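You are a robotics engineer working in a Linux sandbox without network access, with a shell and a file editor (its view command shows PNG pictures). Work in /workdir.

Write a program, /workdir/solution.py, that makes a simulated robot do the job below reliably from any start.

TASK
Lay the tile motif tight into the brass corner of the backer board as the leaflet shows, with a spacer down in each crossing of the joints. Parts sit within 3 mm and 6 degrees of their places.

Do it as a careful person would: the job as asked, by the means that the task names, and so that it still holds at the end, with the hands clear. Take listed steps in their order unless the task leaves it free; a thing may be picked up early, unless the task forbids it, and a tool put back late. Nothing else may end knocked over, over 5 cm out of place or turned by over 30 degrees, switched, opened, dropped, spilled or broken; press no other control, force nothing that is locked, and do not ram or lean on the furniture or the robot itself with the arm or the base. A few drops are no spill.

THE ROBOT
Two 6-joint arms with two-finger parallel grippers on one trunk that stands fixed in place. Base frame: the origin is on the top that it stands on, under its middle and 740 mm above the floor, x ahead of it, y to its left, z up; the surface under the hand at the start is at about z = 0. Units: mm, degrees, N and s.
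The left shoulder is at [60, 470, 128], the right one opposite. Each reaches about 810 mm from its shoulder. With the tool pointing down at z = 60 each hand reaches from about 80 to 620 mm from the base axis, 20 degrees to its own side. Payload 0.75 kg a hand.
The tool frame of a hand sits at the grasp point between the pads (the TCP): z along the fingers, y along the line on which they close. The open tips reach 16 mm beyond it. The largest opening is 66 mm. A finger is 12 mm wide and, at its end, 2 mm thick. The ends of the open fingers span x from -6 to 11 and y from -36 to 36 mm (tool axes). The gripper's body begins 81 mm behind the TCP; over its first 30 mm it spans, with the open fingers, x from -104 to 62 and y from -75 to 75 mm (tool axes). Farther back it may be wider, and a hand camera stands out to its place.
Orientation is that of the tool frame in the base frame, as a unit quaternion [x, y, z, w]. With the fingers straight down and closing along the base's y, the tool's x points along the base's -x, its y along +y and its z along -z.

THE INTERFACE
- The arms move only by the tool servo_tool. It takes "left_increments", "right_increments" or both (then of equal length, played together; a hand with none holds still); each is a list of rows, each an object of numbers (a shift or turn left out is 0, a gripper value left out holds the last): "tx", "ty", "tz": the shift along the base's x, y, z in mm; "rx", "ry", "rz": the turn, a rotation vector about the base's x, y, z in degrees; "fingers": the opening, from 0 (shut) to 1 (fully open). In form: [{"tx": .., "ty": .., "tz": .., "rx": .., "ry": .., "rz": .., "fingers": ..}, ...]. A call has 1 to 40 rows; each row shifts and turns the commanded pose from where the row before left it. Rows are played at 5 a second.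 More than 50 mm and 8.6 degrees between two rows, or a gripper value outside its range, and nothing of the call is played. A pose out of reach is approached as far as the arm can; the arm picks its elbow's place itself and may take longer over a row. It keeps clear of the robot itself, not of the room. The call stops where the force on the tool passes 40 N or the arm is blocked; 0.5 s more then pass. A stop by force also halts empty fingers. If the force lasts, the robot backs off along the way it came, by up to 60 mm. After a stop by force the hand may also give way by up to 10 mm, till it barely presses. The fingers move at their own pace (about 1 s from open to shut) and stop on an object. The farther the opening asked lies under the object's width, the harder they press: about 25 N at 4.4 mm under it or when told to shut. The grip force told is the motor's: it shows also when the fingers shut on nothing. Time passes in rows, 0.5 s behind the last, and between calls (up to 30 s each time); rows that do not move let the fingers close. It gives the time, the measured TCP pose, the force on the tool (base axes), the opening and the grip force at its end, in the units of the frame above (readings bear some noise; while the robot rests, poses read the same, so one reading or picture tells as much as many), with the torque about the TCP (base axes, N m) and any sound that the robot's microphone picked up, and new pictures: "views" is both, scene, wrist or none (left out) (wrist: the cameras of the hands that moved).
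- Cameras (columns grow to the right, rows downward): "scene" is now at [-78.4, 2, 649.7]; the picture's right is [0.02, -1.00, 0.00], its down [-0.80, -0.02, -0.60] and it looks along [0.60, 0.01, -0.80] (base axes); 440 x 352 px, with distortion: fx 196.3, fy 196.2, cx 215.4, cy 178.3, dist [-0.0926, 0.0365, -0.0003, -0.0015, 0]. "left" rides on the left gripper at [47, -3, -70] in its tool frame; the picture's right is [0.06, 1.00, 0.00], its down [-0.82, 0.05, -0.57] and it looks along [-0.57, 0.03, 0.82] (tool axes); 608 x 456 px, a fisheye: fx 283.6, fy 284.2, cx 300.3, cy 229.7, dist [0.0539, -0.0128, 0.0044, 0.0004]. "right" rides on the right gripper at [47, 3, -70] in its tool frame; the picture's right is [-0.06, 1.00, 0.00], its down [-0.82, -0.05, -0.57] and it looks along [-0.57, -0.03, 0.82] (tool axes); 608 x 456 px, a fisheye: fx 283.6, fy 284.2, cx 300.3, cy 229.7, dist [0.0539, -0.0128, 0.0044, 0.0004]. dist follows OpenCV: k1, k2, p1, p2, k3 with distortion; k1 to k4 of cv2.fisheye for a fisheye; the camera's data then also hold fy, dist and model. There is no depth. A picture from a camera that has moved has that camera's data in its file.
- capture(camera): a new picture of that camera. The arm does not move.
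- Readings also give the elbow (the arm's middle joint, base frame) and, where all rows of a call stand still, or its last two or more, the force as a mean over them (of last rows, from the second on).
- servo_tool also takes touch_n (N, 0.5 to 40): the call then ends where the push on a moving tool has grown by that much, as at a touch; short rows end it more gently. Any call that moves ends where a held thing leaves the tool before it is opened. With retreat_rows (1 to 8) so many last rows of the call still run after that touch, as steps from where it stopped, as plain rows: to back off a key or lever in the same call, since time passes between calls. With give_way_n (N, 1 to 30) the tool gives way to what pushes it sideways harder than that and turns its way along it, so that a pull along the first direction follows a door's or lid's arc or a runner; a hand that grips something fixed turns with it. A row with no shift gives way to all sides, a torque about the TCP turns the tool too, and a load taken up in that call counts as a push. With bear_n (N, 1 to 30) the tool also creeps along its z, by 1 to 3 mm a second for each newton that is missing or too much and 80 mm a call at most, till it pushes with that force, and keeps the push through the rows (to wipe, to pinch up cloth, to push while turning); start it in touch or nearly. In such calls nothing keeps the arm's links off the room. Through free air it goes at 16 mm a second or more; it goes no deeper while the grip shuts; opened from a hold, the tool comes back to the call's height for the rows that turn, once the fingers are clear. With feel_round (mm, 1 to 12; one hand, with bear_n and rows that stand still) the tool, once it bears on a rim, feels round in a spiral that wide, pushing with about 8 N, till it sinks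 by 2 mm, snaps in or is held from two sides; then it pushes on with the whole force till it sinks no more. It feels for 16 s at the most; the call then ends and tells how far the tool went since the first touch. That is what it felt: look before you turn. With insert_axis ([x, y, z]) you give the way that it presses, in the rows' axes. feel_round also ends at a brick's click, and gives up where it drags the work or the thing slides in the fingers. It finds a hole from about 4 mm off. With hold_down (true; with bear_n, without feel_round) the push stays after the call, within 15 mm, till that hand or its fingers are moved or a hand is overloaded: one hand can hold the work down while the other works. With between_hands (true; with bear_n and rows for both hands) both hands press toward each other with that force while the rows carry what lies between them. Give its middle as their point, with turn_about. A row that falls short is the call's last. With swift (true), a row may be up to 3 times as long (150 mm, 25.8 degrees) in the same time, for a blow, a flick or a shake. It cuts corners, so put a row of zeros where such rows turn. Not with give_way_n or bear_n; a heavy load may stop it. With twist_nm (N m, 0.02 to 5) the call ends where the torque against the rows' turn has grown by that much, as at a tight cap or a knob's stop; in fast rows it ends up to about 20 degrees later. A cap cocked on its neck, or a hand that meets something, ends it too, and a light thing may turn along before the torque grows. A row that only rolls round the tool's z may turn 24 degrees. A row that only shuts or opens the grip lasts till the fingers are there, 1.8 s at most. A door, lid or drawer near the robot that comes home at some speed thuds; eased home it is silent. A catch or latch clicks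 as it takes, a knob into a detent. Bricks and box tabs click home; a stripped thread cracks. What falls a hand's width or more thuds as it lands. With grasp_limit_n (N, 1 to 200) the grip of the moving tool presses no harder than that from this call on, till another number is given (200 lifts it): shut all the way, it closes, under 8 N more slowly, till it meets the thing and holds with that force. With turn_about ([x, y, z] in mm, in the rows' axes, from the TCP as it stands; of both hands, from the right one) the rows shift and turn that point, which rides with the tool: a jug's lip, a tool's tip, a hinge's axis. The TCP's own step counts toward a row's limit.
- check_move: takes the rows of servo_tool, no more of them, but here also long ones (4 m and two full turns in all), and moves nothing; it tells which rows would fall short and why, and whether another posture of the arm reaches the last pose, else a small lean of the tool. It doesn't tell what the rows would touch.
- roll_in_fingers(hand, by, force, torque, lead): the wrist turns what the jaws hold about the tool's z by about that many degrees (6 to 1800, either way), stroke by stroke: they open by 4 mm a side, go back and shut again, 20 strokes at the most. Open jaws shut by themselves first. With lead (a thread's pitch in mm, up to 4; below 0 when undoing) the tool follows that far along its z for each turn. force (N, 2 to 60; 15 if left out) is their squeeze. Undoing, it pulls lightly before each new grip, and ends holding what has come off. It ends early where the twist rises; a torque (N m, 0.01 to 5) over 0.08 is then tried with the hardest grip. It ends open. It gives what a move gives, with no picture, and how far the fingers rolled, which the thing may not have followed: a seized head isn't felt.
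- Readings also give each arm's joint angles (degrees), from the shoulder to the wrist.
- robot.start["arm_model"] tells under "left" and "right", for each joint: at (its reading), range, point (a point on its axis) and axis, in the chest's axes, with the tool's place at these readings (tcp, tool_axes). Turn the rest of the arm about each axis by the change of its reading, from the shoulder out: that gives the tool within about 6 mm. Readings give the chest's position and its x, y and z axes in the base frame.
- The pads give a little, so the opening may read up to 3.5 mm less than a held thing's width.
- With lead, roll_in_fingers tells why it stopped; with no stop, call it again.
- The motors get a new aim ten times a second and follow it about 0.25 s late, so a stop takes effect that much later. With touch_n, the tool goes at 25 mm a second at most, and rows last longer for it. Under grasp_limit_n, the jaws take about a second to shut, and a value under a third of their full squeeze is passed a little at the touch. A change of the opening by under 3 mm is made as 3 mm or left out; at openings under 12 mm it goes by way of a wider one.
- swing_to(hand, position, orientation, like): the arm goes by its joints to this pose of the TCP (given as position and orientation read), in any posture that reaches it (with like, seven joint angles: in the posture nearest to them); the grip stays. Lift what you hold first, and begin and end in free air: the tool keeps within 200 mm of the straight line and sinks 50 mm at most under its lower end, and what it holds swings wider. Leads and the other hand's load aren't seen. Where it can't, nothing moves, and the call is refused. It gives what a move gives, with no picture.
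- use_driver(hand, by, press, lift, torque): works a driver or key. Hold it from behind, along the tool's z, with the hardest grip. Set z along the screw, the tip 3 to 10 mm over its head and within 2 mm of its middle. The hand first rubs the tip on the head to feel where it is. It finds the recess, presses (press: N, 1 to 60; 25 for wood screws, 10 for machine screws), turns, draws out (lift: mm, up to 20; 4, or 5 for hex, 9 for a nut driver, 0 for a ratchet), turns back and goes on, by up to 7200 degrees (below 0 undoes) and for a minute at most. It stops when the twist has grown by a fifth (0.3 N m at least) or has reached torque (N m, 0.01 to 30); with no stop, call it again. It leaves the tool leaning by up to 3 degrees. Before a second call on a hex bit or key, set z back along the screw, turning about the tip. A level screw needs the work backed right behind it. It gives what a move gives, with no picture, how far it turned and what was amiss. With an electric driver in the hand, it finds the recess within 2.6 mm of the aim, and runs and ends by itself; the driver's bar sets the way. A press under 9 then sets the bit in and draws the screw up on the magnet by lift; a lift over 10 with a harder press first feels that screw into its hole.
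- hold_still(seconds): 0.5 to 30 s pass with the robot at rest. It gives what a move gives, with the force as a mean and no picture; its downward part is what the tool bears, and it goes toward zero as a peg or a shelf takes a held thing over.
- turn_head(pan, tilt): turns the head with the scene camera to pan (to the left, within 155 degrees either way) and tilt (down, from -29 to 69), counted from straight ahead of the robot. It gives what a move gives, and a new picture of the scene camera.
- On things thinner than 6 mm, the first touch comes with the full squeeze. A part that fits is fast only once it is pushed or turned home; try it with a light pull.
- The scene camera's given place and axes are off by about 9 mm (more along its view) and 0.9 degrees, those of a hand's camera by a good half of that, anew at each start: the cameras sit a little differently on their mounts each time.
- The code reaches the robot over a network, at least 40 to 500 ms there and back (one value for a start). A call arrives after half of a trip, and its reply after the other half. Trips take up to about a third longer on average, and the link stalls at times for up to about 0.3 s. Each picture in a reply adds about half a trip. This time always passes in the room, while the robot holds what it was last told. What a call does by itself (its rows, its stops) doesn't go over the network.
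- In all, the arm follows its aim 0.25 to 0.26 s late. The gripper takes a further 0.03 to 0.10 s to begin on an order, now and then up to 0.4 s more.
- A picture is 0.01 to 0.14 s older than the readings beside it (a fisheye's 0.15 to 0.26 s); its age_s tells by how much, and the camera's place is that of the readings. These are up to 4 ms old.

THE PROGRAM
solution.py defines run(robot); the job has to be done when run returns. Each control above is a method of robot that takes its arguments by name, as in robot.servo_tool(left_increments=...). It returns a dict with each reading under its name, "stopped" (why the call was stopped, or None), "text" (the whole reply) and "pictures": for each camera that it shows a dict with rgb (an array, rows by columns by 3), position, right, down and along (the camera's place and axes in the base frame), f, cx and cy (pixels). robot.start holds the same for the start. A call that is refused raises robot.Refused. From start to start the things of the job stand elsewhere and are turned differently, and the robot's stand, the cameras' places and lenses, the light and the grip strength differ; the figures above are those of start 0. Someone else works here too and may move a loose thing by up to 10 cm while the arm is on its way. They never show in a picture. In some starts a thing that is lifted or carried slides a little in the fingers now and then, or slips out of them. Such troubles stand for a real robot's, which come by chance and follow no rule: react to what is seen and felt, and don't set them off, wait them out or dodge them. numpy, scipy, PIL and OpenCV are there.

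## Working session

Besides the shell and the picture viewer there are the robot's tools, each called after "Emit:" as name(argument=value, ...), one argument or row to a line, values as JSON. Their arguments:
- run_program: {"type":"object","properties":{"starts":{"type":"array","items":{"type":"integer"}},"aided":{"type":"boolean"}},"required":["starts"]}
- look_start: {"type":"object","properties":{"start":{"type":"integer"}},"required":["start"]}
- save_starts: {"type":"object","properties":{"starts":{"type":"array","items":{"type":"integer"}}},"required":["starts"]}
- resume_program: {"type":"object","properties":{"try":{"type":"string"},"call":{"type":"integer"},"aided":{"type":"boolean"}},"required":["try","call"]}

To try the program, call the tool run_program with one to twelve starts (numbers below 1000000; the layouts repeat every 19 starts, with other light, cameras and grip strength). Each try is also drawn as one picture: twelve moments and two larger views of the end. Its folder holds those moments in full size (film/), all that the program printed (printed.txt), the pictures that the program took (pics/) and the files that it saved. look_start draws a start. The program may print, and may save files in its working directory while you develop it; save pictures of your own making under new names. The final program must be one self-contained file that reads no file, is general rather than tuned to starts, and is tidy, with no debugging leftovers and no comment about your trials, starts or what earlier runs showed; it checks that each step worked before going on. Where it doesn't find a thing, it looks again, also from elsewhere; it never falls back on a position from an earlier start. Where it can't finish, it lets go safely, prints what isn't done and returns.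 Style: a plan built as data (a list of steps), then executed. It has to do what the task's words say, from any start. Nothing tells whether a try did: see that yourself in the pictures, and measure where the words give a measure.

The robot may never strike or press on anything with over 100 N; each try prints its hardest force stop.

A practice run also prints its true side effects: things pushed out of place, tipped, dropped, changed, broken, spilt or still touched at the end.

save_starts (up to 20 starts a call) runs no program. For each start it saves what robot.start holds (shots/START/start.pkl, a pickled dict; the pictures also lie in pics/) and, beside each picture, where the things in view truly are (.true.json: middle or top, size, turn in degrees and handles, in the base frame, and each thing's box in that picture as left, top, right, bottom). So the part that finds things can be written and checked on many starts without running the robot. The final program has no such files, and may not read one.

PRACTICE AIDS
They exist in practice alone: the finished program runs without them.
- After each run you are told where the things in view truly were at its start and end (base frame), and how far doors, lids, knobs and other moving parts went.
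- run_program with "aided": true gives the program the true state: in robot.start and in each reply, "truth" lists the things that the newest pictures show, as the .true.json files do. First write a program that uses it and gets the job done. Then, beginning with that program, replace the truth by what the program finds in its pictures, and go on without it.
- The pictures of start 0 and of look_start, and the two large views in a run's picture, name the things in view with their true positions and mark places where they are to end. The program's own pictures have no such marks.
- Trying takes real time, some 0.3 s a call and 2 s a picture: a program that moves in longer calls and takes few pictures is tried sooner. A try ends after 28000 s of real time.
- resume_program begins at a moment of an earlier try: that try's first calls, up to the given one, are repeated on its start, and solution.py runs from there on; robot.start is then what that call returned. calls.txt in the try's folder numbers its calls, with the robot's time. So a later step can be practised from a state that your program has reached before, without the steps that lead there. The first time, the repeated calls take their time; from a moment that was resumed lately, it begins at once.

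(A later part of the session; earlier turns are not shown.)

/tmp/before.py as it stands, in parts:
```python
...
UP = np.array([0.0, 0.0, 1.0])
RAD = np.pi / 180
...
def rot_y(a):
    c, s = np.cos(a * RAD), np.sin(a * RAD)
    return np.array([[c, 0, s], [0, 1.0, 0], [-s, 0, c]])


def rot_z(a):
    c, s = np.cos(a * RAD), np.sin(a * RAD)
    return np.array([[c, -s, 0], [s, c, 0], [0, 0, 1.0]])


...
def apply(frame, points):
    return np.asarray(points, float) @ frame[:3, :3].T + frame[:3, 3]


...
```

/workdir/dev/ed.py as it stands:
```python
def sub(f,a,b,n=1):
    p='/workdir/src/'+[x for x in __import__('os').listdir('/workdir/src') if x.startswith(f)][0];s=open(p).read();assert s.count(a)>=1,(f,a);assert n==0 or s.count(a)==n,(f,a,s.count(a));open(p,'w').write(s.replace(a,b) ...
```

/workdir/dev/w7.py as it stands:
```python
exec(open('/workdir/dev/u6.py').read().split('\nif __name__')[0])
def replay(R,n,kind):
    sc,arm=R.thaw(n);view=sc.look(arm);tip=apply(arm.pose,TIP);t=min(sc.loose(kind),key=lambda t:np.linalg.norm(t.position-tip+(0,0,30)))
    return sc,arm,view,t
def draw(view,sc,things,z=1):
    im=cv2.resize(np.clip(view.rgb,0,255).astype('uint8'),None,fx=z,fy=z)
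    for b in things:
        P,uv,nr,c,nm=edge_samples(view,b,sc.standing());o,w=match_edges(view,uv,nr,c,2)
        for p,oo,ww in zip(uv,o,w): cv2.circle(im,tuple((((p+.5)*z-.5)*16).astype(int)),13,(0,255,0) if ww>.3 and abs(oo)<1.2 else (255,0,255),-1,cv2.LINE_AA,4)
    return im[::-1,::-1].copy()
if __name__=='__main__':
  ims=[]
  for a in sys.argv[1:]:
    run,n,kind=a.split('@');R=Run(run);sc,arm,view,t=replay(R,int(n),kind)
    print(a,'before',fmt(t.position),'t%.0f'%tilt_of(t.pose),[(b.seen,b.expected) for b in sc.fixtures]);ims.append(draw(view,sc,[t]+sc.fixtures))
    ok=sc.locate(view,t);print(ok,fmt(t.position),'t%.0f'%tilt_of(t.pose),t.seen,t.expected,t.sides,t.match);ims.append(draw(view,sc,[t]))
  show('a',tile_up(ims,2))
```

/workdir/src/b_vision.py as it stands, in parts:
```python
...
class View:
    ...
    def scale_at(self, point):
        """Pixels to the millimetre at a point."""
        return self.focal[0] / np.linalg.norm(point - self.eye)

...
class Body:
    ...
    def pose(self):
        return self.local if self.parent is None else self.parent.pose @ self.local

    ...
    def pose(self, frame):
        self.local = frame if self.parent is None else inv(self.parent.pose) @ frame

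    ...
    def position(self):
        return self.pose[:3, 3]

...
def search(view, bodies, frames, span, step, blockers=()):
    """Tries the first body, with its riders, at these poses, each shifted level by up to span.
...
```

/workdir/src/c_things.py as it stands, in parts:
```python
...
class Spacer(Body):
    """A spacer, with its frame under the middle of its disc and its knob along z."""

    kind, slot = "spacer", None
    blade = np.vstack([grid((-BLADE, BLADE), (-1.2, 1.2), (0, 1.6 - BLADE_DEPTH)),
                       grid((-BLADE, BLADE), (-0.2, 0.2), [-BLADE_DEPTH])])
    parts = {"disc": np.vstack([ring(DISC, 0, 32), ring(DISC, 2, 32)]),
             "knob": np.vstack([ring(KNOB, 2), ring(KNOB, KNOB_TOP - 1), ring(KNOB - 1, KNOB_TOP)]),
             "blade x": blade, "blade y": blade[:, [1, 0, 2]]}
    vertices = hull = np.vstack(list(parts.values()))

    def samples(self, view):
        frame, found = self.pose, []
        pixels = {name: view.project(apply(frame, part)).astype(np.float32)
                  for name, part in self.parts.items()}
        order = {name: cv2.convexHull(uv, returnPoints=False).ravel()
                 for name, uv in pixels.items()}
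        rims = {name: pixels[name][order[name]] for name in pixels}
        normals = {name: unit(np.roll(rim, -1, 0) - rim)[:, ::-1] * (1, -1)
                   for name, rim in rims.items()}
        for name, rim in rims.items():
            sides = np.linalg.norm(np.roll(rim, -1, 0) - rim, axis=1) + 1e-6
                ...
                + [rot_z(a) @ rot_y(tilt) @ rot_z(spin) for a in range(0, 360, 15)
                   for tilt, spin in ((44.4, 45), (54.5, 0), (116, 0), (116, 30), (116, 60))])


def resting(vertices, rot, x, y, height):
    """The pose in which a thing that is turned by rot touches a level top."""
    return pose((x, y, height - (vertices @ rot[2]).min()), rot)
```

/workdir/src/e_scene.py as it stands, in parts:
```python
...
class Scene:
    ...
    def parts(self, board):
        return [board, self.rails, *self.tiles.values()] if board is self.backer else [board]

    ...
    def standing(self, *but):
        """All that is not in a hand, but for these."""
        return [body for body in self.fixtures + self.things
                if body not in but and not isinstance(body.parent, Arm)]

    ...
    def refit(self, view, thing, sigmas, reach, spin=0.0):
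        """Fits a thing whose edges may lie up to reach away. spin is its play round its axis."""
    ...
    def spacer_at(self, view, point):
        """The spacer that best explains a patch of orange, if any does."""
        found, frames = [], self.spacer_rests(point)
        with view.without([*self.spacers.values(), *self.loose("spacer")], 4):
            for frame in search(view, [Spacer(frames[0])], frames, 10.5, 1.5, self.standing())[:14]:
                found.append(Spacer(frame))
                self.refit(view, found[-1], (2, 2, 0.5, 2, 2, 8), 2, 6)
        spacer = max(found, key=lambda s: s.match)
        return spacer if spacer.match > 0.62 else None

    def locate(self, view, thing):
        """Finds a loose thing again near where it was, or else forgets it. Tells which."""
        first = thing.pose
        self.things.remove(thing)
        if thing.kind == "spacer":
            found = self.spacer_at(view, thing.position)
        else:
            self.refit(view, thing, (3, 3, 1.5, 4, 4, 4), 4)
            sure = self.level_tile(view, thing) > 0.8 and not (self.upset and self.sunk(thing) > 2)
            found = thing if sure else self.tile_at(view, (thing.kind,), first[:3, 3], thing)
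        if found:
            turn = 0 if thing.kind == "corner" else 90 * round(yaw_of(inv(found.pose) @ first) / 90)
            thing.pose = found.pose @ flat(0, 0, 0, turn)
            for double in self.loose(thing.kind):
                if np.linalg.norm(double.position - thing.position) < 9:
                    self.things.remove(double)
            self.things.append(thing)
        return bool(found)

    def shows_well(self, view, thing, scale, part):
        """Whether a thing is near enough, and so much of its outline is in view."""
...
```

View /workdir/view/a.png

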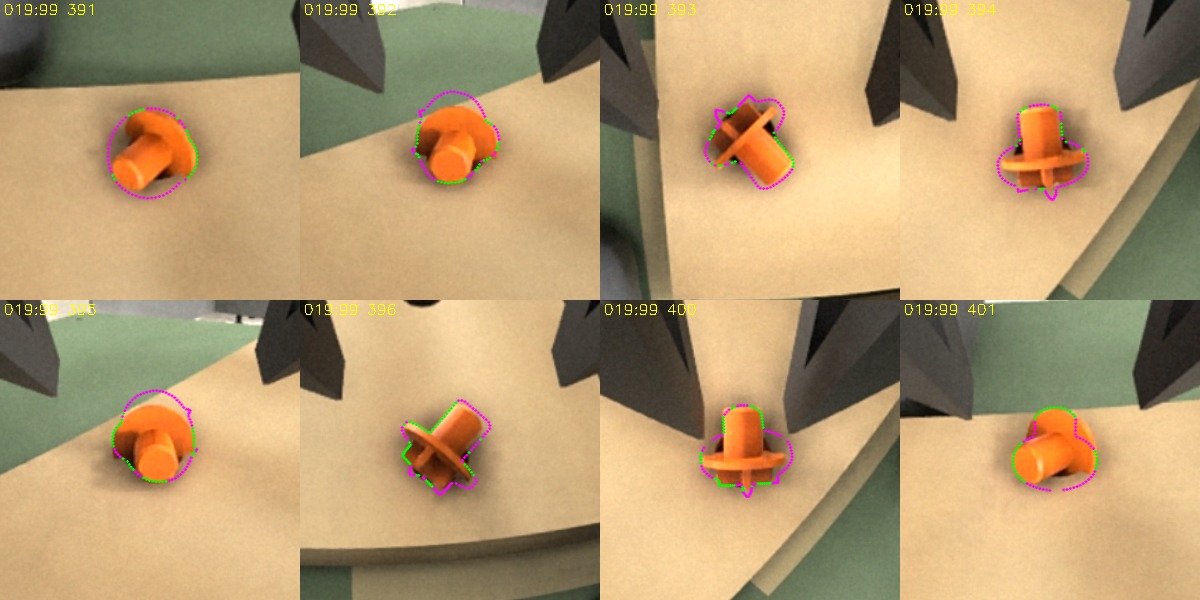

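```bash
cd /workdir; cat dev/u6.py; cat dev/z2.py; sed -n 1,200p dev/lg.py; cat dev/harness.py
```

```text
exec(open('/workdir/dev/s1.py').read().split('\nif __name__')[0])
def tiler_at(R,n):
    "Tiler with the scene as after the last state at or before call n"
    m=max(k for k in R.states if k<=n and R.states[k][0]['what']=='look')
    nxt=[l['n'] for l in R.log if l['what']=='before' and l['n']>m]
    sc,arm=R.thaw(nxt[0] if nxt else m)
    T=Tiler.__new__(Tiler);T.scene=sc;T.backer=sc.backer;T.arms=sc.arms;T.closed_up=set();return T
def things(sc):
    for t in sc.things: print('  ',t.kind,t.slot,'loose' if t.parent is None else 'laid' if t.parent is sc.backer else 'held',fmt(t.position,0),'t%.0f'%tilt_of(t.pose),'y%.0f'%yaw_of(t.pose),'az%.0f'%(np.arctan2(t.pose[1,2],t.pose[0,2])/RAD),'m%.2f'%t.match,'%d/%d'%(t.seen,t.expected))
if __name__=='__main__':
    for a in sys.argv[1:]:
        run,n=a.split('@');T=tiler_at(Run(run),int(n));print(a);things(T.scene)
# crops round a point for given looks, with the believed spacers drawn: run@n,n@x,y,z
exec(open('/workdir/dev/w7.py').read().split('\nif __name__')[0])
def crop_at(v,sc,things,c,text,h=150):
    z=3.2/v.scale_at(c)*1.0;z=min(z,4);im=draw(v,sc,things,z)[::-1,::-1];x,y=(v.project(c)*z).astype(int)
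    im=cv2.copyMakeBorder(np.ascontiguousarray(im),h,h,h,h,0);im=im[max(y,0):max(y,0)+2*h,max(x,0):max(x,0)+2*h]
    im=cv2.copyMakeBorder(im,0,2*h-im.shape[0],0,2*h-im.shape[1],0)[::-1,::-1].copy();cv2.putText(im,text,(3,14),0,.5,(255,255,0),1);return im
if __name__=='__main__':
  ims=[]
  for a in sys.argv[1:]:
    run,ns,c=a.split('@');R=Run(run);c=np.array(eval(c),float)
    for n in map(int,ns.split(',')):
        v,B,T,_=R.scene(n);sc=Scene.__new__(Scene);sc.fixtures=B;sc.things=[]
        ims.append(crop_at(v,sc,[t for t in T if t.kind=='spacer' and np.linalg.norm(t.position-c)<50],c,'%s %d'%(run,n)))
  show('a',tile_up(ims,4))
exec(open('/workdir/dev/dbg.py').read())
import os
Clutter.sides=(-420.,400.)
class Run:
    def __init__(s,name):
        s.dir=glob.glob('/workdir/runs/'+name.replace(':','_start'))[0];D=pickle.load(open(s.dir+'/log.pkl','rb'));s.start=D['start'];s.log=D['log']
        s.calls={l['n']:l for l in s.log if l['what']=='call'};s.states={}
        for l in s.log:
            if 'state' in l: s.states.setdefault(l['n'],[]).append(l)
        s.files=dict(zip([n for n,l in s.calls.items() if l['r'].get('pictures')],sorted(f for f in glob.glob(s.dir+'/pics/*.png') if '/000_' not in f)))
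    def picture(s,n,side):
        p=dict((s.calls[n]['r'] if n else s.start)['pictures'][side]);p['rgb']=cv2.imread(s.files[n] if n else f'{s.dir}/pics/000_{side}.png')[...,::-1];return p
    def scene(s,n,which=-1):
        st=s.states[n][which]['state'];side=[l['side'] for l in s.states[n] if l['side']][0];a=st['arms'][side]
        v=View(s.picture(n,side),a['gain']);v.pose=a['pose']@a['camera'];Fingers(a['pose'],a['opening']).mask(v)
        B=[Board(st['boards'][0],110,110,26,'grey'),Board(st['boards'][1],115,140,12,'wood'),Board(st['boards'][2],115,140,24,'wood')]
        B.append(Rails(B[0].pose,B[0]));T=[]
        for i,k,P,par,*_ in st['things']:
            t=Spacer(P) if k=='spacer' else Tile(P,k);t.where=par;T.append(t)
        return v,B,T,a
    def image(s,n,z=1,crop=None,raw=False,which=-1):
        v,B,T,a=s.scene(n,which);im=cv2.resize(np.clip(v.rgb,0,255).astype('uint8'),None,fx=z,fy=z,interpolation=cv2.INTER_CUBIC)
        held=[t for t in T if t.where in('left','right')]
        for b in ([] if raw else held+B+[t for t in T if t not in held]):
            P,uv,nr,c,nm=edge_samples(v,b,[] if b in held else [x for x in B+T if x not in held])
            if b in held: b.mask(v,4) if 0 else None
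            o,w=match_edges(v,uv,nr,c,2)
            for p,oo,ww in zip(uv,o,w): cv2.circle(im,tuple((((p+.5)*z-.5)*16).astype(int)),13,(0,255,0) if ww>.3 and abs(oo)<1.2 else (255,0,255),-1,cv2.LINE_AA,4)
            if b in held: b.mask(v,4)
        if crop:
            c=(v.project(apply(a['pose'],TIP))*z).astype(int);h=int(crop*z);im=cv2.copyMakeBorder(im,h,h,h,h,0)[c[1]+h//4:c[1]+2*h-h//4,c[0]:c[0]+2*h]
        im=im[::-1,::-1].copy();cv2.putText(im,'%s %d %s'%(s.dir.split('/')[-1],n,'>'.join(x.split()[0] for x in s.calls[n]['stack'][-3:])),(3,14),0,.45,(255,255,0),1);return im
    def thaw(s,n):
        "the scene as it was just before the look at call n: (scene, arm)"
        import io
        l=[l for l in s.log if l['what']=='before' and l['n']==n][0];run=s
        class U(pickle.Unpickler):
            def persistent_load(u,x): return None if x in('robot','big3') else run.states[n][0]['state']['clutter'][0] if x=='big2' else globals()[x]
        sc=U(io.BytesIO(l['scene'])).load();arm=sc.arms[l['side']=='right'];arm.take(dict(s.calls[n]['r'],pictures={arm.side:s.picture(n,arm.side)}));return sc,arm
    def trace(s,a,b):
        for l in s.log:
            if not a<=l['n']<=b: continue
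            if l['what']=='trouble': print('   !!',l['text'])
            if l['what']=='call' and l['name']=='servo_tool':
                d=[k for k in l['kw'] if 'incr' in k][0].split('_')[0];r=l['r'];x=''
                if l['n'] in s.states:
                    st=s.states[l['n']][-1]['state'];Bi=inv(st['boards'][0]);x='tip'+fmt(apply(Bi@st['arms'][d]['pose'],TIP))+' B%d/%d'%tuple(np.add(st['shares'][0],st['shares'][3]))
                    tip=apply(st['arms'][d]['pose'],TIP);T=sorted(st['things'],key=lambda t:(t[3]!=d,np.linalg.norm(t[2][:3,3]-tip)))[:1]
                    for i,k,P,par,se,ex,m in T:
                        Q=Bi@P;x+=' %s/%s%s y%.1f t%.1f %d/%d'%(k[:2],par[0],fmt(Q[:3,3]),wrap(yaw_of(Q),90),tilt_of(Q),se,ex)+(' m%.2f'%m if k=='spacer' else '')
                print(l['n'],d[0],'>'.join(y.split()[0][:9] for y in l['stack'][-1:]),'r%d'%len(l['kw'][d+'_increments']),'o%.1f'%r[d+'_opening'],'g%.0f'%r[d+'_grip_force'],'F%s'%fmt(r[d+'_wrist_force'],0),x)
    def troubles(s):
        return [(l['n'],'>'.join(l['stack']),l['text']) for l in s.log if l['what']=='trouble']
def fmt(v,d=1): return '('+' '.join('%.*f'%(d,x) for x in v)+')'
if __name__=='__main__':
    cmd,*A=sys.argv[1:]
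    if cmd=='tr': Run(A[0]).trace(int(A[1]),int(A[2]))
    if cmd=='tb':
        for d in sorted(glob.glob('/workdir/runs/%s_start*'%A[0])):
            for t in Run(d.split('/')[-1]).troubles(): print(d.split('start')[1],*t)
    if cmd in('im','crop','raw','rawcrop'):
        ims=[]
        for a in A:
            run,ns=a.split('@');R=Run(run)
            ims+=[R.image(int(n),*((2,100) if 'crop' in cmd else (1,None)),raw='raw' in cmd) for n in ns.split(',')]
        show('a',tile_up(ims,min(len(ims),3 if 'crop' in cmd else 2)))


# ---- dev harness
import pickle, traceback, functools
LOG = []; STACK = []
def _strip(r):
    r = dict(r)
    if r.get("pictures"):
        r["pictures"] = {k: {a: b for a, b in p.items() if a != "rgb"} for k, p in r["pictures"].items()}
    return r
class Spy:
    def __init__(s, robot):
        s.robot = robot; s.start = robot.start; s.Refused = robot.Refused; s.n = 0
    def __getattr__(s, name):
        def call(**kw):
            r = getattr(s.robot, name)(**kw); s.n += 1
            LOG.append(dict(what="call", n=s.n, name=name, kw=kw, r=_strip(r), stack=list(STACK)))
            return r
        return call
def _state(sc):
    return dict(clutter=sc.clutter and (sc.clutter.depths, sc.clutter.places), slots={id(t): t.slot for t in sc.things}, boards=[b.pose for b in sc.boards], shares=[(b.seen, b.expected) for b in sc.fixtures],
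                things=[(id(t), t.kind, t.pose, "loose" if t.parent is None else "backer" if t.parent is sc.backer else t.parent.side, t.seen, t.expected, t.match) for t in sc.things],
                arms={a.side: dict(pose=a.pose, camera=a.camera, opening=a.opening, offsets=a.offsets.copy(), gain=a.gain, push_error=a.push_error, q=a.q, parked=a.parked, held_width=a.held_width) for a in sc.arms})
import io
class _P(pickle.Pickler):
    def persistent_id(s, o):
        if isinstance(o, type) and o.__name__ in ("Tiler", "Scene", "Arm", "Servo", "Linkage", "Clutter", "Board", "Rails", "Tile", "Spacer"): return o.__name__
        if o is SPY: return "robot"
        if isinstance(o, np.ndarray) and o.size > 5000: return "big%d" % o.ndim
def _freeze(sc):
    b = io.BytesIO(); _P(b, 4).dump(sc); return b.getvalue()
def _trace(cls, name, snap=False):
    f = getattr(cls, name)
    @functools.wraps(f)
    def g(self, *a, **k):
        STACK.append(name + "".join(" %s" % (x,) for x in a if isinstance(x, (tuple, int, np.integer))))
        if name == "look": LOG.append(dict(what="before", n=SPY.n + (a[0].picture is None), side=a[0].side, scene=_freeze(self)))
        try:
            return f(self, *a, **k)
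        except Exception as e:
            if not getattr(e, "logged", 0):
                if not isinstance(e, Trouble):
                    e = Trouble("BUG " + traceback.format_exc()[-500:])
                e.logged = 1; LOG.append(dict(what="trouble", n=SPY.n, text=str(e), stack=list(STACK)))
            raise e
        finally:
            if snap:
                LOG.append(dict(what=name, n=SPY.n, stack=list(STACK), side=a[0].side if name == "look" else None, state=_state(getattr(self, "scene", self))))
            STACK.pop()
    setattr(cls, name, g)
for _n in ("look", "locate", "update", "find_boards"): _trace(Scene, _n, True)
for _c in (Handler, Tiler):
  for _n in [n for n in vars(_c) if not n.startswith("_") and n not in ("cost", "wanted", "lies", "landing", "seat", "seatings", "check_hold", "skew", "bring", "corners", "spacers_by") and callable(vars(_c)[n]) and not isinstance(vars(_c)[n], staticmethod)]:
    _trace(_c, _n, _n in ("lay_tile", "set_spacer", "close_up", "is_down", "inspect"))
PLAN = [(a, getattr(Tiler, b.__name__, b), c) for a, b, c in PLAN]
_run = run
def run(robot):
    global SPY
    SPY = Spy(robot)
    try:
        _run(SPY)
    except Exception:
        print(traceback.format_exc()[-700:])
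    pickle.dump(dict(start=_strip(robot.start), log=LOG), open("log.pkl", "wb"))
```

```bash
cd /workdir; cat src/a_*.py; cat dev/w7.py | head -30; cat dev/s1.py | head -30; cat dev/dbg.py; cat dev/ed.py; cat dev/build.py
```

```text
"""Lays a 3 x 3 tile motif into the brass corner of a backer board and sets its four spacers.

Everything is found by fitting the known shapes of the parts to camera pictures. The same fits
calibrate the arms, whose readings are a few degrees off. Units: mm and degrees, base frame.
"""
import contextlib
import itertools

import cv2
import numpy as np
from scipy.linalg import block_diag
from scipy.ndimage import binary_fill_holes
from scipy.optimize import linear_sum_assignment
from scipy.spatial.transform import Rotation

# ---------------------------------------------------------------------------------- geometry

UP = np.array([0.0, 0.0, 1.0])
RAD = np.pi / 180
ANY_WAY = (0, 90, 180, 270)


def unit(v):
    v = np.asarray(v, float)
    return v / (np.linalg.norm(v, axis=-1, keepdims=True) + 1e-12)


def wrap(angle, period=360.0):
    return (angle + period / 2) % period - period / 2


def rot_x(a):
    c, s = np.cos(a * RAD), np.sin(a * RAD)
    return np.array([[1.0, 0, 0], [0, c, -s], [0, s, c]])


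def rot_y(a):
    c, s = np.cos(a * RAD), np.sin(a * RAD)
    return np.array([[c, 0, s], [0, 1.0, 0], [-s, 0, c]])


def rot_z(a):
    c, s = np.cos(a * RAD), np.sin(a * RAD)
    return np.array([[c, -s, 0], [s, c, 0], [0, 0, 1.0]])


def rot_of(vector):
    return cv2.Rodrigues(np.asarray(vector, float) * RAD)[0]


def vector_of(rot):
    return Rotation.from_matrix(rot).as_rotvec() / RAD


def pose(position=(0, 0, 0), rot=None):
    out = np.eye(4)
    out[:3, 3] = position
    if rot is not None:
        out[:3, :3] = rot
    return out


def inv(frame):
    return pose(-frame[:3, :3].T @ frame[:3, 3], frame[:3, :3].T)


def apply(frame, points):
    return np.asarray(points, float) @ frame[:3, :3].T + frame[:3, 3]


def shifted(frame, by):
    return pose(frame[:3, 3] + by, frame[:3, :3])


def from_twist(twist):
    return pose(twist[:3], rot_of(twist[3:]))


def to_twist(frame):
    return np.r_[frame[:3, 3], vector_of(frame[:3, :3])]


def step_between(a, b):
    """The shift and the turn, both in base axes, that take pose a to pose b."""
    return np.r_[b[:3, 3] - a[:3, 3], vector_of(b[:3, :3] @ a[:3, :3].T)]


def stepped(frame, step):
    return pose(frame[:3, 3] + step[:3], rot_of(step[3:]) @ frame[:3, :3])


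def yaw_of(frame):
    return np.arctan2(frame[1, 0] - frame[0, 1], frame[0, 0] + frame[1, 1]) / RAD


def tilt_of(frame):
    return np.arccos(np.clip(frame[2, 2], -1, 1)) / RAD


def flat(x, y, z, yaw):
    return pose((x, y, z), rot_z(yaw))


def pointing_down(yaw, lean=0.0):
    """Tool axes: the hand camera faces along yaw, and the fingers lean that way by lean."""
    return rot_z(yaw) @ rot_y(180 - lean)


def grid(*axes):
    return np.stack(np.meshgrid(*axes, indexing="ij"), -1).reshape(-1, len(axes))


def variance(*sigmas):
    return np.diag(np.square(np.hstack(sigmas), dtype=float))


def box_distance(points, low, high):
    """Signed distance of points from an axis-aligned box."""
    d = np.maximum(np.asarray(low) - points, points - np.asarray(high))
    return np.linalg.norm(np.maximum(d, 0), axis=-1) + np.minimum(d.max(-1), 0)


def box_hides(eye, points, low, high):
    """Whether an axis-aligned box lies between the eye and each of the points."""
    ray = points - eye
    ray = np.where(np.abs(ray) < 1e-9, 1e-9, ray)
    a, b = (np.asarray(low) - eye) / ray, (np.asarray(high) - eye) / ray
    near, far = np.minimum(a, b).max(-1), np.maximum(a, b).min(-1)
    return (near < far) & (far > 0) & (near < 1 - 0.5 / np.linalg.norm(ray, axis=-1))


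exec(open('/workdir/dev/u6.py').read().split('\nif __name__')[0])
def replay(R,n,kind):
    sc,arm=R.thaw(n);view=sc.look(arm);tip=apply(arm.pose,TIP);t=min(sc.loose(kind),key=lambda t:np.linalg.norm(t.position-tip+(0,0,30)))
    return sc,arm,view,t
def draw(view,sc,things,z=1):
    im=cv2.resize(np.clip(view.rgb,0,255).astype('uint8'),None,fx=z,fy=z)
    for b in things:
        P,uv,nr,c,nm=edge_samples(view,b,sc.standing());o,w=match_edges(view,uv,nr,c,2)
        for p,oo,ww in zip(uv,o,w): cv2.circle(im,tuple((((p+.5)*z-.5)*16).astype(int)),13,(0,255,0) if ww>.3 and abs(oo)<1.2 else (255,0,255),-1,cv2.LINE_AA,4)
    return im[::-1,::-1].copy()
if __name__=='__main__':
  ims=[]
  for a in sys.argv[1:]:
    run,n,kind=a.split('@');R=Run(run);sc,arm,view,t=replay(R,int(n),kind)
    print(a,'before',fmt(t.position),'t%.0f'%tilt_of(t.pose),[(b.seen,b.expected) for b in sc.fixtures]);ims.append(draw(view,sc,[t]+sc.fixtures))
    ok=sc.locate(view,t);print(ok,fmt(t.position),'t%.0f'%tilt_of(t.pose),t.seen,t.expected,t.sides,t.match);ims.append(draw(view,sc,[t]))
  show('a',tile_up(ims,2))
exec(open('/workdir/dev/lg.py').read().split('if __name__')[0])
def true_backer(R,n):
    for k in sorted(R.calls,key=lambda k:abs(k-n)):
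        for t in R.calls[k]['r'].get('truth') or []:
            if t['name']=='backer board': return flat(*t['centre'][:2],0,t['yaw'])
def true_spacer(R,n,c):
    T=[t for t in R.calls[n]['r'].get('truth') or [] if t['name']=='tile spacer']
    return min(T,key=lambda t:np.linalg.norm(c-t['centre'])) if T else None
if __name__=='__main__':
  for d in sorted(glob.glob('/workdir/runs/%s_start*'%sys.argv[1])):
    R=Run(d.split('/')[-1]);last=None
    for n,l in R.calls.items():
        if n not in R.states or not l['stack'] or not l['stack'][0].startswith('set_spacer') or len(l['stack'])>1: continue
        st=R.states[n][0]['state'];side=R.states[n][0]['side'];H=[t for t in st['things'] if t[3]==side]
        if not H or H[0][0]==last and n<ln+12: continue
        last=H[0][0];ln=n;P=true_backer(R,n)@inv(st['boards'][0]);S=P@H[0][2];c=apply(S,(0,0,5));t=true_spacer(R,n,c)
        if not t: continue
        eye=(P@st['arms'][side]['pose']@st['arms'][side]['camera'])[:3,3];f=unit((c-eye)*(1,1,0));e=c-t['centre']
        print(d.split('start')[1],n,side[0],'fwd %.1f lat %.1f up %.1f'%(e@f,e@np.cross(UP,f),e[2]),'yaw %.0f'%wrap(yaw_of(S)-t['yaw'],90),'tilt',t['tilt'],'truez',t['centre'][2]-5,'elev %.0f'%(np.arcsin(unit(eye-c)[2])/RAD),'m%.2f'%H[0][6],'B%d/%d'%tuple(np.add(st['shares'][0],st['shares'][3])),'local',fmt((inv(st['arms'][side]['pose'])@H[0][2])[:3,3]))
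import sys,glob,pickle,json
for f in sorted(glob.glob('/workdir/src/[a-z]_*.py')): exec(compile(open(f).read(),f,'exec'))
np.set_printoptions(precision=2,suppress=True,linewidth=220,floatmode='fixed',sign=' ')
def show(name,im): cv2.imwrite('/workdir/view/'+name+'.png',np.ascontiguousarray(im[...,::-1]))
def reading(r,s): return pose(r[s+'_position'],Rotation.from_quat(r[s+'_orientation']).as_matrix())
def draw(view,bodies,z=1,blockers=(),text='',turn=None,mask=False):
    im=np.clip(view.rgb,0,255)
    if mask: im=im*(1-.4*view.hidden[...,None])+np.array([60,0,60])*view.hidden[...,None]
    im=cv2.resize(im.astype('uint8'),None,fx=z,fy=z,interpolation=cv2.INTER_CUBIC)
    for b in bodies:
        if not b.lines(np.array([1.,2,300])): continue
        P,uv,n,c,nm=edge_samples(view,b,[*bodies,*blockers])
        if not len(P):continue
        o,w=match_edges(view,uv,n,c,2)
        for p,oo,ww in zip(uv,o,w):
            cv2.circle(im,tuple((((p+.5)*z-.5)*16).astype(int)),14,(0,255,0) if ww>.3 and abs(oo)<1.2 else (255,0,0),-1,cv2.LINE_AA,4)
    if view.fisheye if turn is None else turn: im=im[::-1,::-1].copy()
    cv2.putText(im,text,(3,14),0,.5,(255,255,0),1)
    return im
def tile_up(ims,cols,w=None):
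    if w: ims=[cv2.resize(i,(w,w*3//4),interpolation=cv2.INTER_AREA) for i in ims]
    ims=list(ims)
    while len(ims)%cols: ims.append(ims[0]*0)
    return np.vstack([np.hstack(ims[i:i+cols]) for i in range(0,len(ims),cols)])
def start_of(s): return pickle.load(open(f'/workdir/shots/{s}/start.pkl','rb'))
def truth_of(s):
    T={}
    for c in ['scene','left','right']:
        for t in json.load(open(f'/workdir/shots/{s}/pics/000_{c}.true.json'))['things']: T[(t['name'],tuple(t['centre']))]=t
    return list(T.values())
def sub(f,a,b,n=1):
    p='/workdir/src/'+[x for x in __import__('os').listdir('/workdir/src') if x.startswith(f)][0];s=open(p).read();assert s.count(a)>=1,(f,a);assert n==0 or s.count(a)==n,(f,a,s.count(a));open(p,'w').write(s.replace(a,b))
import sys,glob
src=''.join(open(f).read() for f in sorted(glob.glob('/workdir/src/[a-z]_*.py')))
for extra in sys.argv[1:]: src+=open('/workdir/dev/'+extra+'.py').read()
compile(src,'solution.py','exec');open('/workdir/solution.py','w').write(src);print(src.count('\n'),'lines')
```

```bash
cd /workdir; cat src/d_*.py; cat dev/exp19.py
```

```text
# ---------------------------------------------------------------------------------- the arms

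JOINTS = [0, 1, 3, 4, 5, 6]
UPPER_ARM_BEND = 11.31
STRAIGHTEST_ELBOW, STRAIGHTEST_WRIST = 36.0, 12.0
OVERREACH = np.array([5, 5, 16, 5, 6, 5])


class Trouble(Exception):
    """A step did not work out."""


class Linkage:
    """The geometry of one arm, in closed form."""

    def __init__(self, start, side):
        model = start["arm_model"][side]
        points = np.array(model["point"], float)
        self.sign = 1 if side == "right" else -1
        self.shoulder = points[1] + start["chest position"]
        self.lengths = np.linalg.norm(np.diff([*points[[1, 3, 5]], model["tcp"]], axis=0), axis=1)
        self.limits = np.array(model["range"], float)[JOINTS] + (7, -7)
        self.limits[[2, 4], 0] = STRAIGHTEST_ELBOW, STRAIGHTEST_WRIST

    def chain(self, q):
        """The tool's pose, and each joint's axis and a point on it."""
        s, (upper, fore, hand) = self.sign, self.lengths
        waist = rot_z(s * q[0])
        elbow = self.shoulder + waist @ rot_y(q[1] + UPPER_ARM_BEND)[:, 2] * upper
        forearm = waist @ rot_y(q[1] + q[2])
        wrist = elbow + forearm[:, 2] * fore
        rolled = forearm @ rot_z(s * q[3])
        tool = rolled @ rot_y(q[4]) @ rot_z(s * q[5])
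        axes = [s * UP, waist[:, 1], waist[:, 1], s * forearm[:, 2], rolled[:, 1], s * tool[:, 2]]
        return (pose(wrist + tool[:, 2] * hand, tool), np.array(axes),
                np.array([self.shoulder, self.shoulder, elbow, wrist, wrist, wrist]))

    def tool(self, q):
        return self.chain(q)[0]

    def jacobian(self, q):
        tool, axes, points = self.chain(q)
        return np.c_[np.cross(axes, tool[:3, 3] - points) * RAD, axes].T

    def loads(self, q):
        """The weight that each joint bears, about 1 at the most."""
        tool, axes, points = self.chain(q)
        shoulder, _, elbow, wrist = points[:4]
        middles = np.array([shoulder + elbow, elbow + wrist, 1.3 * wrist + 0.7 * tool[:3, 3]]) / 2
        borne = np.array([[0, 0, 0], [1, 0.9, 1], [0, 0.9, 1], [0, 0, 1], [0, 0, 1], [0, 0, 0]])
        lever = borne @ middles - borne.sum(1)[:, None] * points
        return (np.cross(lever, -UP) * axes).sum(1) / (1, 1000, 500, 70, 70, 1)

    def solve(self, frame):
        """The elbow-up joint angles for a pose, with the arm straight if it is too far."""
        s, (upper, fore, hand) = self.sign, self.lengths
        w = frame[:3, 3] - frame[:3, 2] * hand - self.shoulder
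        span = np.clip(np.linalg.norm(w), 50, upper + fore - 0.01)
        bearing = np.arctan2(w[1], w[0]) / RAD
        lift = np.arccos((upper ** 2 + span ** 2 - fore ** 2) / (2 * upper * span))
        q1 = (np.arctan2(np.hypot(w[0], w[1]), w[2]) - lift) / RAD - UPPER_ARM_BEND
        inner = np.arccos((upper ** 2 + fore ** 2 - span ** 2) / (2 * upper * fore)) / RAD
        q2 = 180 - inner + UPPER_ARM_BEND
        m = (rot_z(bearing) @ rot_y(q1 + q2)).T @ frame[:3, :3]
        return np.array([s * bearing, q1, q2, s * np.arctan2(m[1, 2], m[0, 2]) / RAD,
                         np.arccos(np.clip(m[2, 2], -1, 1)) / RAD,
                         s * np.arctan2(m[2, 1], -m[2, 0]) / RAD])

    def room(self, q):
        """How far each joint is from the end of its useful range."""
        return np.minimum(q - self.limits[:, 0], self.limits[:, 1] - q)

    def base_room(self, q):
        """How much nearer the hand may come to the foot of its own arm."""
        far = np.linalg.norm(apply(self.tool(q), WHOLE_HAND) - self.shoulder * (1, 1, 0.04), axis=1)
        return min(far[:len(HAND_POINTS)].min() - 111, far[len(HAND_POINTS):].min() - 129)


class Servo:
    """Learns how far the joints come to rest from their aim, by friction and by their load."""

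    def __init__(self, linkage):
        self.linkage = linkage
        # Shift and turn from the motors' aim to the command; friction; its growth; sag.
        self.terms = np.r_[0, 0, -8.3, 0.9 * linkage.sign, 0.75, 0,
                           0.12, 0.45, 0.27, 0.12, 0.2, 0.17, 0.9, 0.2, -1.5, -0.5, -0.3, -0.1]
        self.doubt = np.diag(np.r_[1, 1, 1.5, [0.15] * 3, 0.05, 0.15, 0.08, 0.05, 0.06, 0.06,
                                   0.2, 0.1, 0.2, 0.2, 0.3, 0.2] ** 2)

    def rows(self, q, ways):
        load = self.linkage.loads(q)
        return np.c_[np.diag(ways), np.diag(ways * np.abs(load))[:, 1:3], np.diag(load)[:, 1:5]]

    def lag(self, q, ways):
        return self.rows(q, ways) @ self.terms[6:]

    def command(self, aim):
        return shifted(self.linkage.tool(aim), self.terms[:3]) @ pose(rot=rot_of(self.terms[3:6]))

    def aim(self, command):
        frame = shifted(command, -self.terms[:3]) @ pose(rot=rot_of(-self.terms[3:6]))
        return self.linkage.solve(frame)

    def learn(self, command, q, ways):
        """Takes in where the joints that have just slid, in these ways, came to rest."""
        slid, aim = ways != 0, self.aim(command)
        back = np.linalg.inv(self.linkage.jacobian(aim))
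        rows = np.c_[back[:, :3], back[:, 3:] @ command[:3, :3], self.rows(q, ways)][slid]
        miss = (aim - q - self.lag(q, ways))[slid]
        spread = rows @ self.doubt @ rows.T + np.diag(0.2 ** 2 + miss ** 2 / 4)
        gain = self.doubt @ rows.T @ np.linalg.inv(spread)
        self.terms = self.terms + gain @ miss
        self.doubt = self.doubt - gain @ rows @ self.doubt


class Arm:
    """One arm. Its poses are true ones: the readings, corrected by what its camera has shown."""

    LEVERS = np.array([9.0, 8.0, 6.0, 3.5, 3.5, 0.6])
    FULL_OPENING = 66.0

    def __init__(self, robot, side):
        self.robot, self.side = robot, side
        self.linkage = Linkage(robot.start, side)
        self.servo = Servo(self.linkage)
        self.offsets = np.zeros(12)
        self.rest_error = (np.eye(4), np.zeros(6))
        self.extra_lag = np.zeros((3, 6))
        self.ways = np.zeros(6, int)
        self.held = self.gain = None
        self.held_width = self.push_error = 0.0
        self.parked, self.setbacks = False, []
        self.take(robot.start)
        self.command = self.reading
        self.camera = inv(self.reading) @ View(self.picture).pose

    def take(self, reply):
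        """Takes in a reply's readings."""
        def value(name):
            return np.array(reply[f"{self.side}_{name}"], float)

        self.reading = pose(value("position"), Rotation.from_quat(value("orientation")).as_matrix())
        q, noise = value("joint angles")[JOINTS], np.repeat((0.1, 0.12), 3)
        rows = self.linkage.jacobian(q) / noise[:, None]
        miss = step_between(self.linkage.tool(q), self.reading) / noise
        self.q = q + np.linalg.solve(rows.T @ rows + np.eye(6) / 0.035 ** 2, rows.T @ miss)
        self.opening, self.grip_force = float(value("opening")), float(value("grip_force"))
        self.lift_force = value("wrist_force")[2]
        self.picture = (reply.get("pictures") or {}).get(self.side)
        self.pose = stepped(self.model(), self.error_near(self.model()))

    def bend(self, q):
        """How far the joints truly lie from their readings."""
        sag = np.zeros(6)
        sag[[1, 2, 4]] = self.offsets[9:]
        return self.offsets[:6] + sag * self.linkage.loads(q)

    def model(self, q=None):
        q = self.q if q is None else q
        return shifted(self.linkage.tool(q + self.bend(q)), self.offsets[6:9])

    def model_rows(self):
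        """How the tool's pose changes with each offset."""
        rows = self.linkage.jacobian(self.q + self.bend(self.q))
        return np.c_[rows, np.eye(6)[:, :3], (rows * self.linkage.loads(self.q))[:, [1, 2, 4]]]

    def error_near(self, frame):
        """What the last picture left unexplained, as far as it still holds at a pose."""
        where, error = self.rest_error
        return error * np.exp(-np.sum((step_between(where, frame) / np.repeat((90, 40), 3)) ** 2))

    def saw_itself_at(self, frame):
        self.rest_error = (frame, step_between(self.model(), frame))
        self.pose = frame

    def joints_for(self, frame):
        frame = shifted(stepped(frame, -self.error_near(frame)), -self.offsets[6:9])
        q = self.linkage.solve(frame)
        return q - self.bend(q - self.offsets[:6])

    def strain(self, frame):
        """What a pose costs: infinite out of range, more near its ends or where work went wrong."""
        q = self.joints_for(frame)
        room = np.r_[self.linkage.room(q), self.linkage.base_room(q) if q[2] > 125 else np.inf]
        if room.min() < 0:
            return np.inf
        tight = np.clip(1 - room / (10, 10, 25, 20, 15, 15, 24), 0, 1) ** 2
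        apart = (np.reshape(self.setbacks, (-1, 6)) - q) / (6, 12, 14, 20, 18, 40)
        again = np.exp(-np.sum(apart ** 2, axis=1)).sum()
        return tight[:6].sum() + 3 * tight[6] + (q[3] / 120) ** 2 + 1.5 * again

    def play(self, aims, opening=None, rest=2, look=False):
        """Sends the motors through these aims."""
        commands = [self.command] + [self.servo.command(aim) for aim in aims]
        steps = []
        for step in map(step_between, commands, commands[1:]):
            parts = int(np.linalg.norm(step[3:]) / 20) + 1
            steps += [step / parts] * parts
        steps += [np.zeros(6)] * rest
        self.parked = False
        for first in range(0, len(steps), 40):
            self.send(steps[first:first + 40], opening, look and first + 40 >= len(steps))

    def send(self, steps, opening, look):
        rows = [dict(zip(("tx", "ty", "tz", "rx", "ry", "rz"), map(float, step))) for step in steps]
        if opening is not None:
            rows[0]["fingers"] = float(np.clip(opening / self.FULL_OPENING, 0, 1))
        call = {f"{self.side}_increments": rows}
        if np.any(np.linalg.norm(np.reshape(steps, (-1, 2, 3)), axis=2) > (49, 8.4)):
            call["swift"] = True
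        if look:
            call["views"] = "wrist"
        try:
            reply = self.robot.servo_tool(**call)
        except self.robot.Refused as refusal:
            raise Trouble(f"a move of the {self.side} arm was refused: {refusal}") from refusal
        self.take(reply)
        for step in steps:
            self.command = stepped(self.command, step)
        if reply["stopped"] or "out of reach" in reply["text"]:
            self.command = self.reading
            self.servo.doubt[:6, :6] += np.diag(np.repeat((6.0, 1.0), 3) ** 2)
            why = reply["stopped"] or "out of reach"
            raise Trouble(f"the {self.side} arm stopped short: {why}")

    def drive(self, path, **options):
        """Takes the joints along a path, with the aims leading by what friction and load need."""
        least = np.minimum(self.linkage.room(self.q) - 2, -OVERREACH)
        if np.any(self.linkage.room(path[-1]) < least):
            raise Trouble(f"a pose is out of the {self.side} arm's range")
        start, aim, aims, at = self.q, self.servo.aim(self.command), [], self.q
        self.extra_lag *= np.exp(-np.sum((path[-1] - start) ** 2) / 30 ** 2)
        driven = np.zeros(6, bool)
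        for q in path:
            moves = np.abs(q - at) * self.LEVERS > 0.15
            self.ways = np.where(moves, np.sign(q - at), self.ways).astype(int)
            driven |= moves
            at = np.where(moves, q, at)
            lead = q + self.servo.lag(q, self.ways) + self.extra_lag[self.ways, range(6)]
            if not driven[1]:
                aim[1] = (q + self.servo.lag(q, 0.4 * self.ways))[1]
            aims.append(np.where(driven, lead, aim))
        self.play(aims, **options)
        if self.lift_force < 7:
            slid = (self.q - start) * self.ways > 1.0
            self.servo.learn(self.command, self.q, self.ways * slid)
            lag = self.servo.aim(self.command) - self.q - self.servo.lag(self.q, self.ways)
            change = 0.35 * driven * (lag - self.extra_lag[self.ways, range(6)])
            self.extra_lag[self.ways, range(6)] += change
            self.extra_lag[-self.ways, range(6)] += 0.4 * change

    def path(self, frames, step):
        """The joint angles that take the tool in straight lines through these poses."""
        path, last = [], self.q
        for frame in frames:
            goal = self.joints_for(frame)
            a, b = self.linkage.tool(last)[:3, 3], self.linkage.tool(goal)[:3, 3]
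            count = int(max(np.linalg.norm(b - a), np.abs(goal - last).max() * 2.5) / step) + 1
            for share in np.arange(1, count + 1) / count:
                q = last + share * (goal - last)
                for _ in range(2):
                    rows = self.linkage.jacobian(q)[:3, :3]
                    miss = a + share * (b - a) - self.linkage.tool(q)[:3, 3]
                    q[:3] += np.linalg.solve(rows.T @ rows + 0.2 * np.eye(3), rows.T @ miss)
                path.append(q)
            path[-1] = last = goal
        return path

    def move(self, *frames, step=12.0, **options):
        self.drive(self.path(frames, step), **options)

    def nudge(self, frame, point=TIP, slack=1.5, step=5.0, **options):
        """A short move that brings one point of the tool exactly to its place at a pose.

        It spares the shoulder, whose friction is high, where that turns the tool by under slack.
        """
        lever = self.pose[:3, :3] @ point
        rows = self.linkage.jacobian(self.q + self.bend(self.q))
        rows[:3] += np.cross(rows[3:].T * RAD, lever).T
        miss = np.r_[self.miss(frame, point), step_between(self.pose, frame)[3:]]
        if np.linalg.norm(miss[3:]) > 8:
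            self.move(frame, step=step, **options)
            return
        weights = np.array([10, 10, 10, 1, 1, 3.0])
        change = np.linalg.solve(rows, miss)
        others = [0, 2, 3, 4, 5]
        spared = np.zeros(6)
        spared[others] = np.linalg.lstsq((rows.T[others] * weights).T, miss * weights, None)[0]
        if np.linalg.norm((rows @ spared - miss)[3:]) < slack:
            change = spared
        count = int(max(np.linalg.norm(miss[:3]) / step, np.abs(change).max() / 5)) + 1
        self.drive([self.q + change * k / count for k in range(1, count + 1)], **options)

    def miss(self, frame, point=TIP):
        return apply(frame, point) - apply(self.pose, point)

    def settle(self, frame, level, upright, point=TIP, tries=7):
        """Nudges till a point of the tool is within these tolerances. Tells whether it is."""
        for left in range(tries, -1, -1):
            miss = self.miss(frame, point)
            if np.hypot(miss[0], miss[1]) < level and abs(miss[2]) < upright:
                return True
            if left:
                self.nudge(frame, point)
        return False

    def set_fingers(self, opening, look=False):
        self.play([], opening=opening, rest=2, look=look)

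    def grips(self, width):
        return self.grip_force > 5 and -5 < self.opening - width < 2.5

    def points(self, opening=None):
        """Points on the fingers and on what they hold, in the tool frame."""
        points = finger_points(self.opening if opening is None else opening)
        return np.vstack([points, apply(self.held.local, self.held.hull)]) if self.held else points




# ---- experiment: let spacers and one tile fall on and round the motif, to practise the recovery
_carry = Handler.carry; _done = []; _rng = None; _keys = None
def _spoil(w, arm, place):
    global _rng, _keys
    sc, t = w.scene, arm.held
    if _rng is None:
        _rng = np.random.default_rng(int(abs(sc.backer.position[0]) * 1000))
        _keys = ["lay_tile %s" % ([(2, 2), (2, 0), (2, 1), (2, 2)][_rng.integers(4)],)] + ["set_spacer %s" % (CROSSINGS[i],) for i in _rng.permutation(4)[:3]]
    key = STACK[0]
    if "set_down" in " ".join(STACK) or key in _done or key not in _keys: return _carry(w, arm, place)
    _done.append(key)
    rot = place[:3, :3] @ t.local[:3, :3].T
    for _ in range(300):
        mode = _rng.choice(["gap", "gap", "gap", "far", "motif"]) if t.kind == "spacer" else "motif"
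        if mode == "motif": p = apply(sc.backer.pose, (_rng.uniform(-70, 70), _rng.uniform(-70 if t.kind == "spacer" else 0, 70), 0))
        elif mode == "far":
            p = np.array([_rng.uniform(440, 490), _rng.uniform(-330, -100), 0])
            if sc.support(p) > 0: continue
        elif mode == "gap":
            for _ in range(3000):
                p = np.array([_rng.uniform(220, 450), _rng.uniform(-250, 50), 0]); a, b = sc.backer.within(p), sc.boards[2].within(p)
                if max(a, b) < 0 and a + b > -75 and abs(a - b) < 20: break
        elif mode == "rim":
            p = _rng.uniform(-100, 100, 2); p[_rng.integers(2)] = _rng.choice([-1, 1]) * _rng.uniform(82, 110); p = apply(sc.backer.pose, (*p, 0))
        else: p = (t.position + _rng.uniform(0, .7) * (place[:3, 3] - t.position)) * (1, 1, 0)
        goal = pose(p + UP * _rng.uniform(55, 68), rot_of(_rng.uniform(-15, 15, 3)) @ place[:3, :3])
        frame = goal @ inv(t.local)
        if np.isfinite(w.cost(arm, frame, arm.points(66), margin=3)) and sc.clutter.depth(p) < -35: break
    w.travel(arm, frame); arm.set_fingers(66)
    print("drop", SPY.n, t.kind, mode)
    raise Trouble("test drop")
Handler.carry = _spoil
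```

```bash
cd /workdir; cat > /tmp/e1.py <<'EOF'
exec(open('/workdir/dev/ed.py').read())
sub('a','import contextlib\nimport itertools','import contextlib\nimport copy\nimport itertools')
sub('c','''    vertices = hull = np.vstack(list(parts.values()))

''','''    vertices = hull = np.vstack(list(parts.values()))
    # The near views that have shown it since it was last touched, each with the pose it gave.
    sightings = ()

''')
sub('c','''(116, 30), (116, 60))])
''','''(116, 30), (116, 60))])
# In a hole or a joint it can be turned in any way.
SPACER_TURNS = [rot_z(a) @ rot_y(tilt) @ rot_z(spin) for tilt in range(10, 180, 16)
                for a in np.arange(0, 360, 17 / np.sin(tilt * RAD)) for spin in (0, 45)]
''')
sub('e','''                self.refit(view, found[-1], (2, 2, 0.5, 2, 2, 8), 2, 6)
        spacer = max(found, key=lambda s: s.match)
        return spacer if spacer.match > 0.62 else None
''','''                self.refit(view, found[-1], (2, 2, 0.5, 2, 2, 8), 2, 6)
            spacer = max(found, key=lambda s: s.match)
            if view.scale_at(point) > 1.5:
                spacer.sightings = [(copy.copy(view), spacer.pose)]
        return spacer if spacer.match > 0.62 else None

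    def reconcile(self, spacer, known):
        """Fits a spacer to its last views at once, however it lies, if they disagree about it."""
        earlier = [(view, frame) for view, frame in known.sightings
                   if np.linalg.norm(frame[:2, 3] - spacer.position[:2]) < 20]
        known.sightings = spacer.sightings and earlier[-3:] + spacer.sightings
        axes = np.array([frame[:3, 2] for _, frame in known.sightings])
        if len(axes) < 3 or (axes @ axes.T).min() > np.cos(14 * RAD):
            return
        views = [view for view, _ in known.sightings]
        middle = meeting([(view.eye, apply(frame, UP * 4)) for view, frame in known.sightings])
        frames = [pose(middle - 4 * rot[:, 2], rot) for rot in SPACER_TURNS]
        found = [(self.suit(views, spacer.pose, 0) + 0.02, spacer)]
        for view in views:
            for frame in search(view, [Spacer(frames[0])], frames, 3, 1.5, self.standing())[:4]:
                free = Spacer(frame)
                for each, (shift, turn) in itertools.product(((2, 8), (1, 4)), views):
                    pass
''')
EOF
echo skip
```

```text
skip
```

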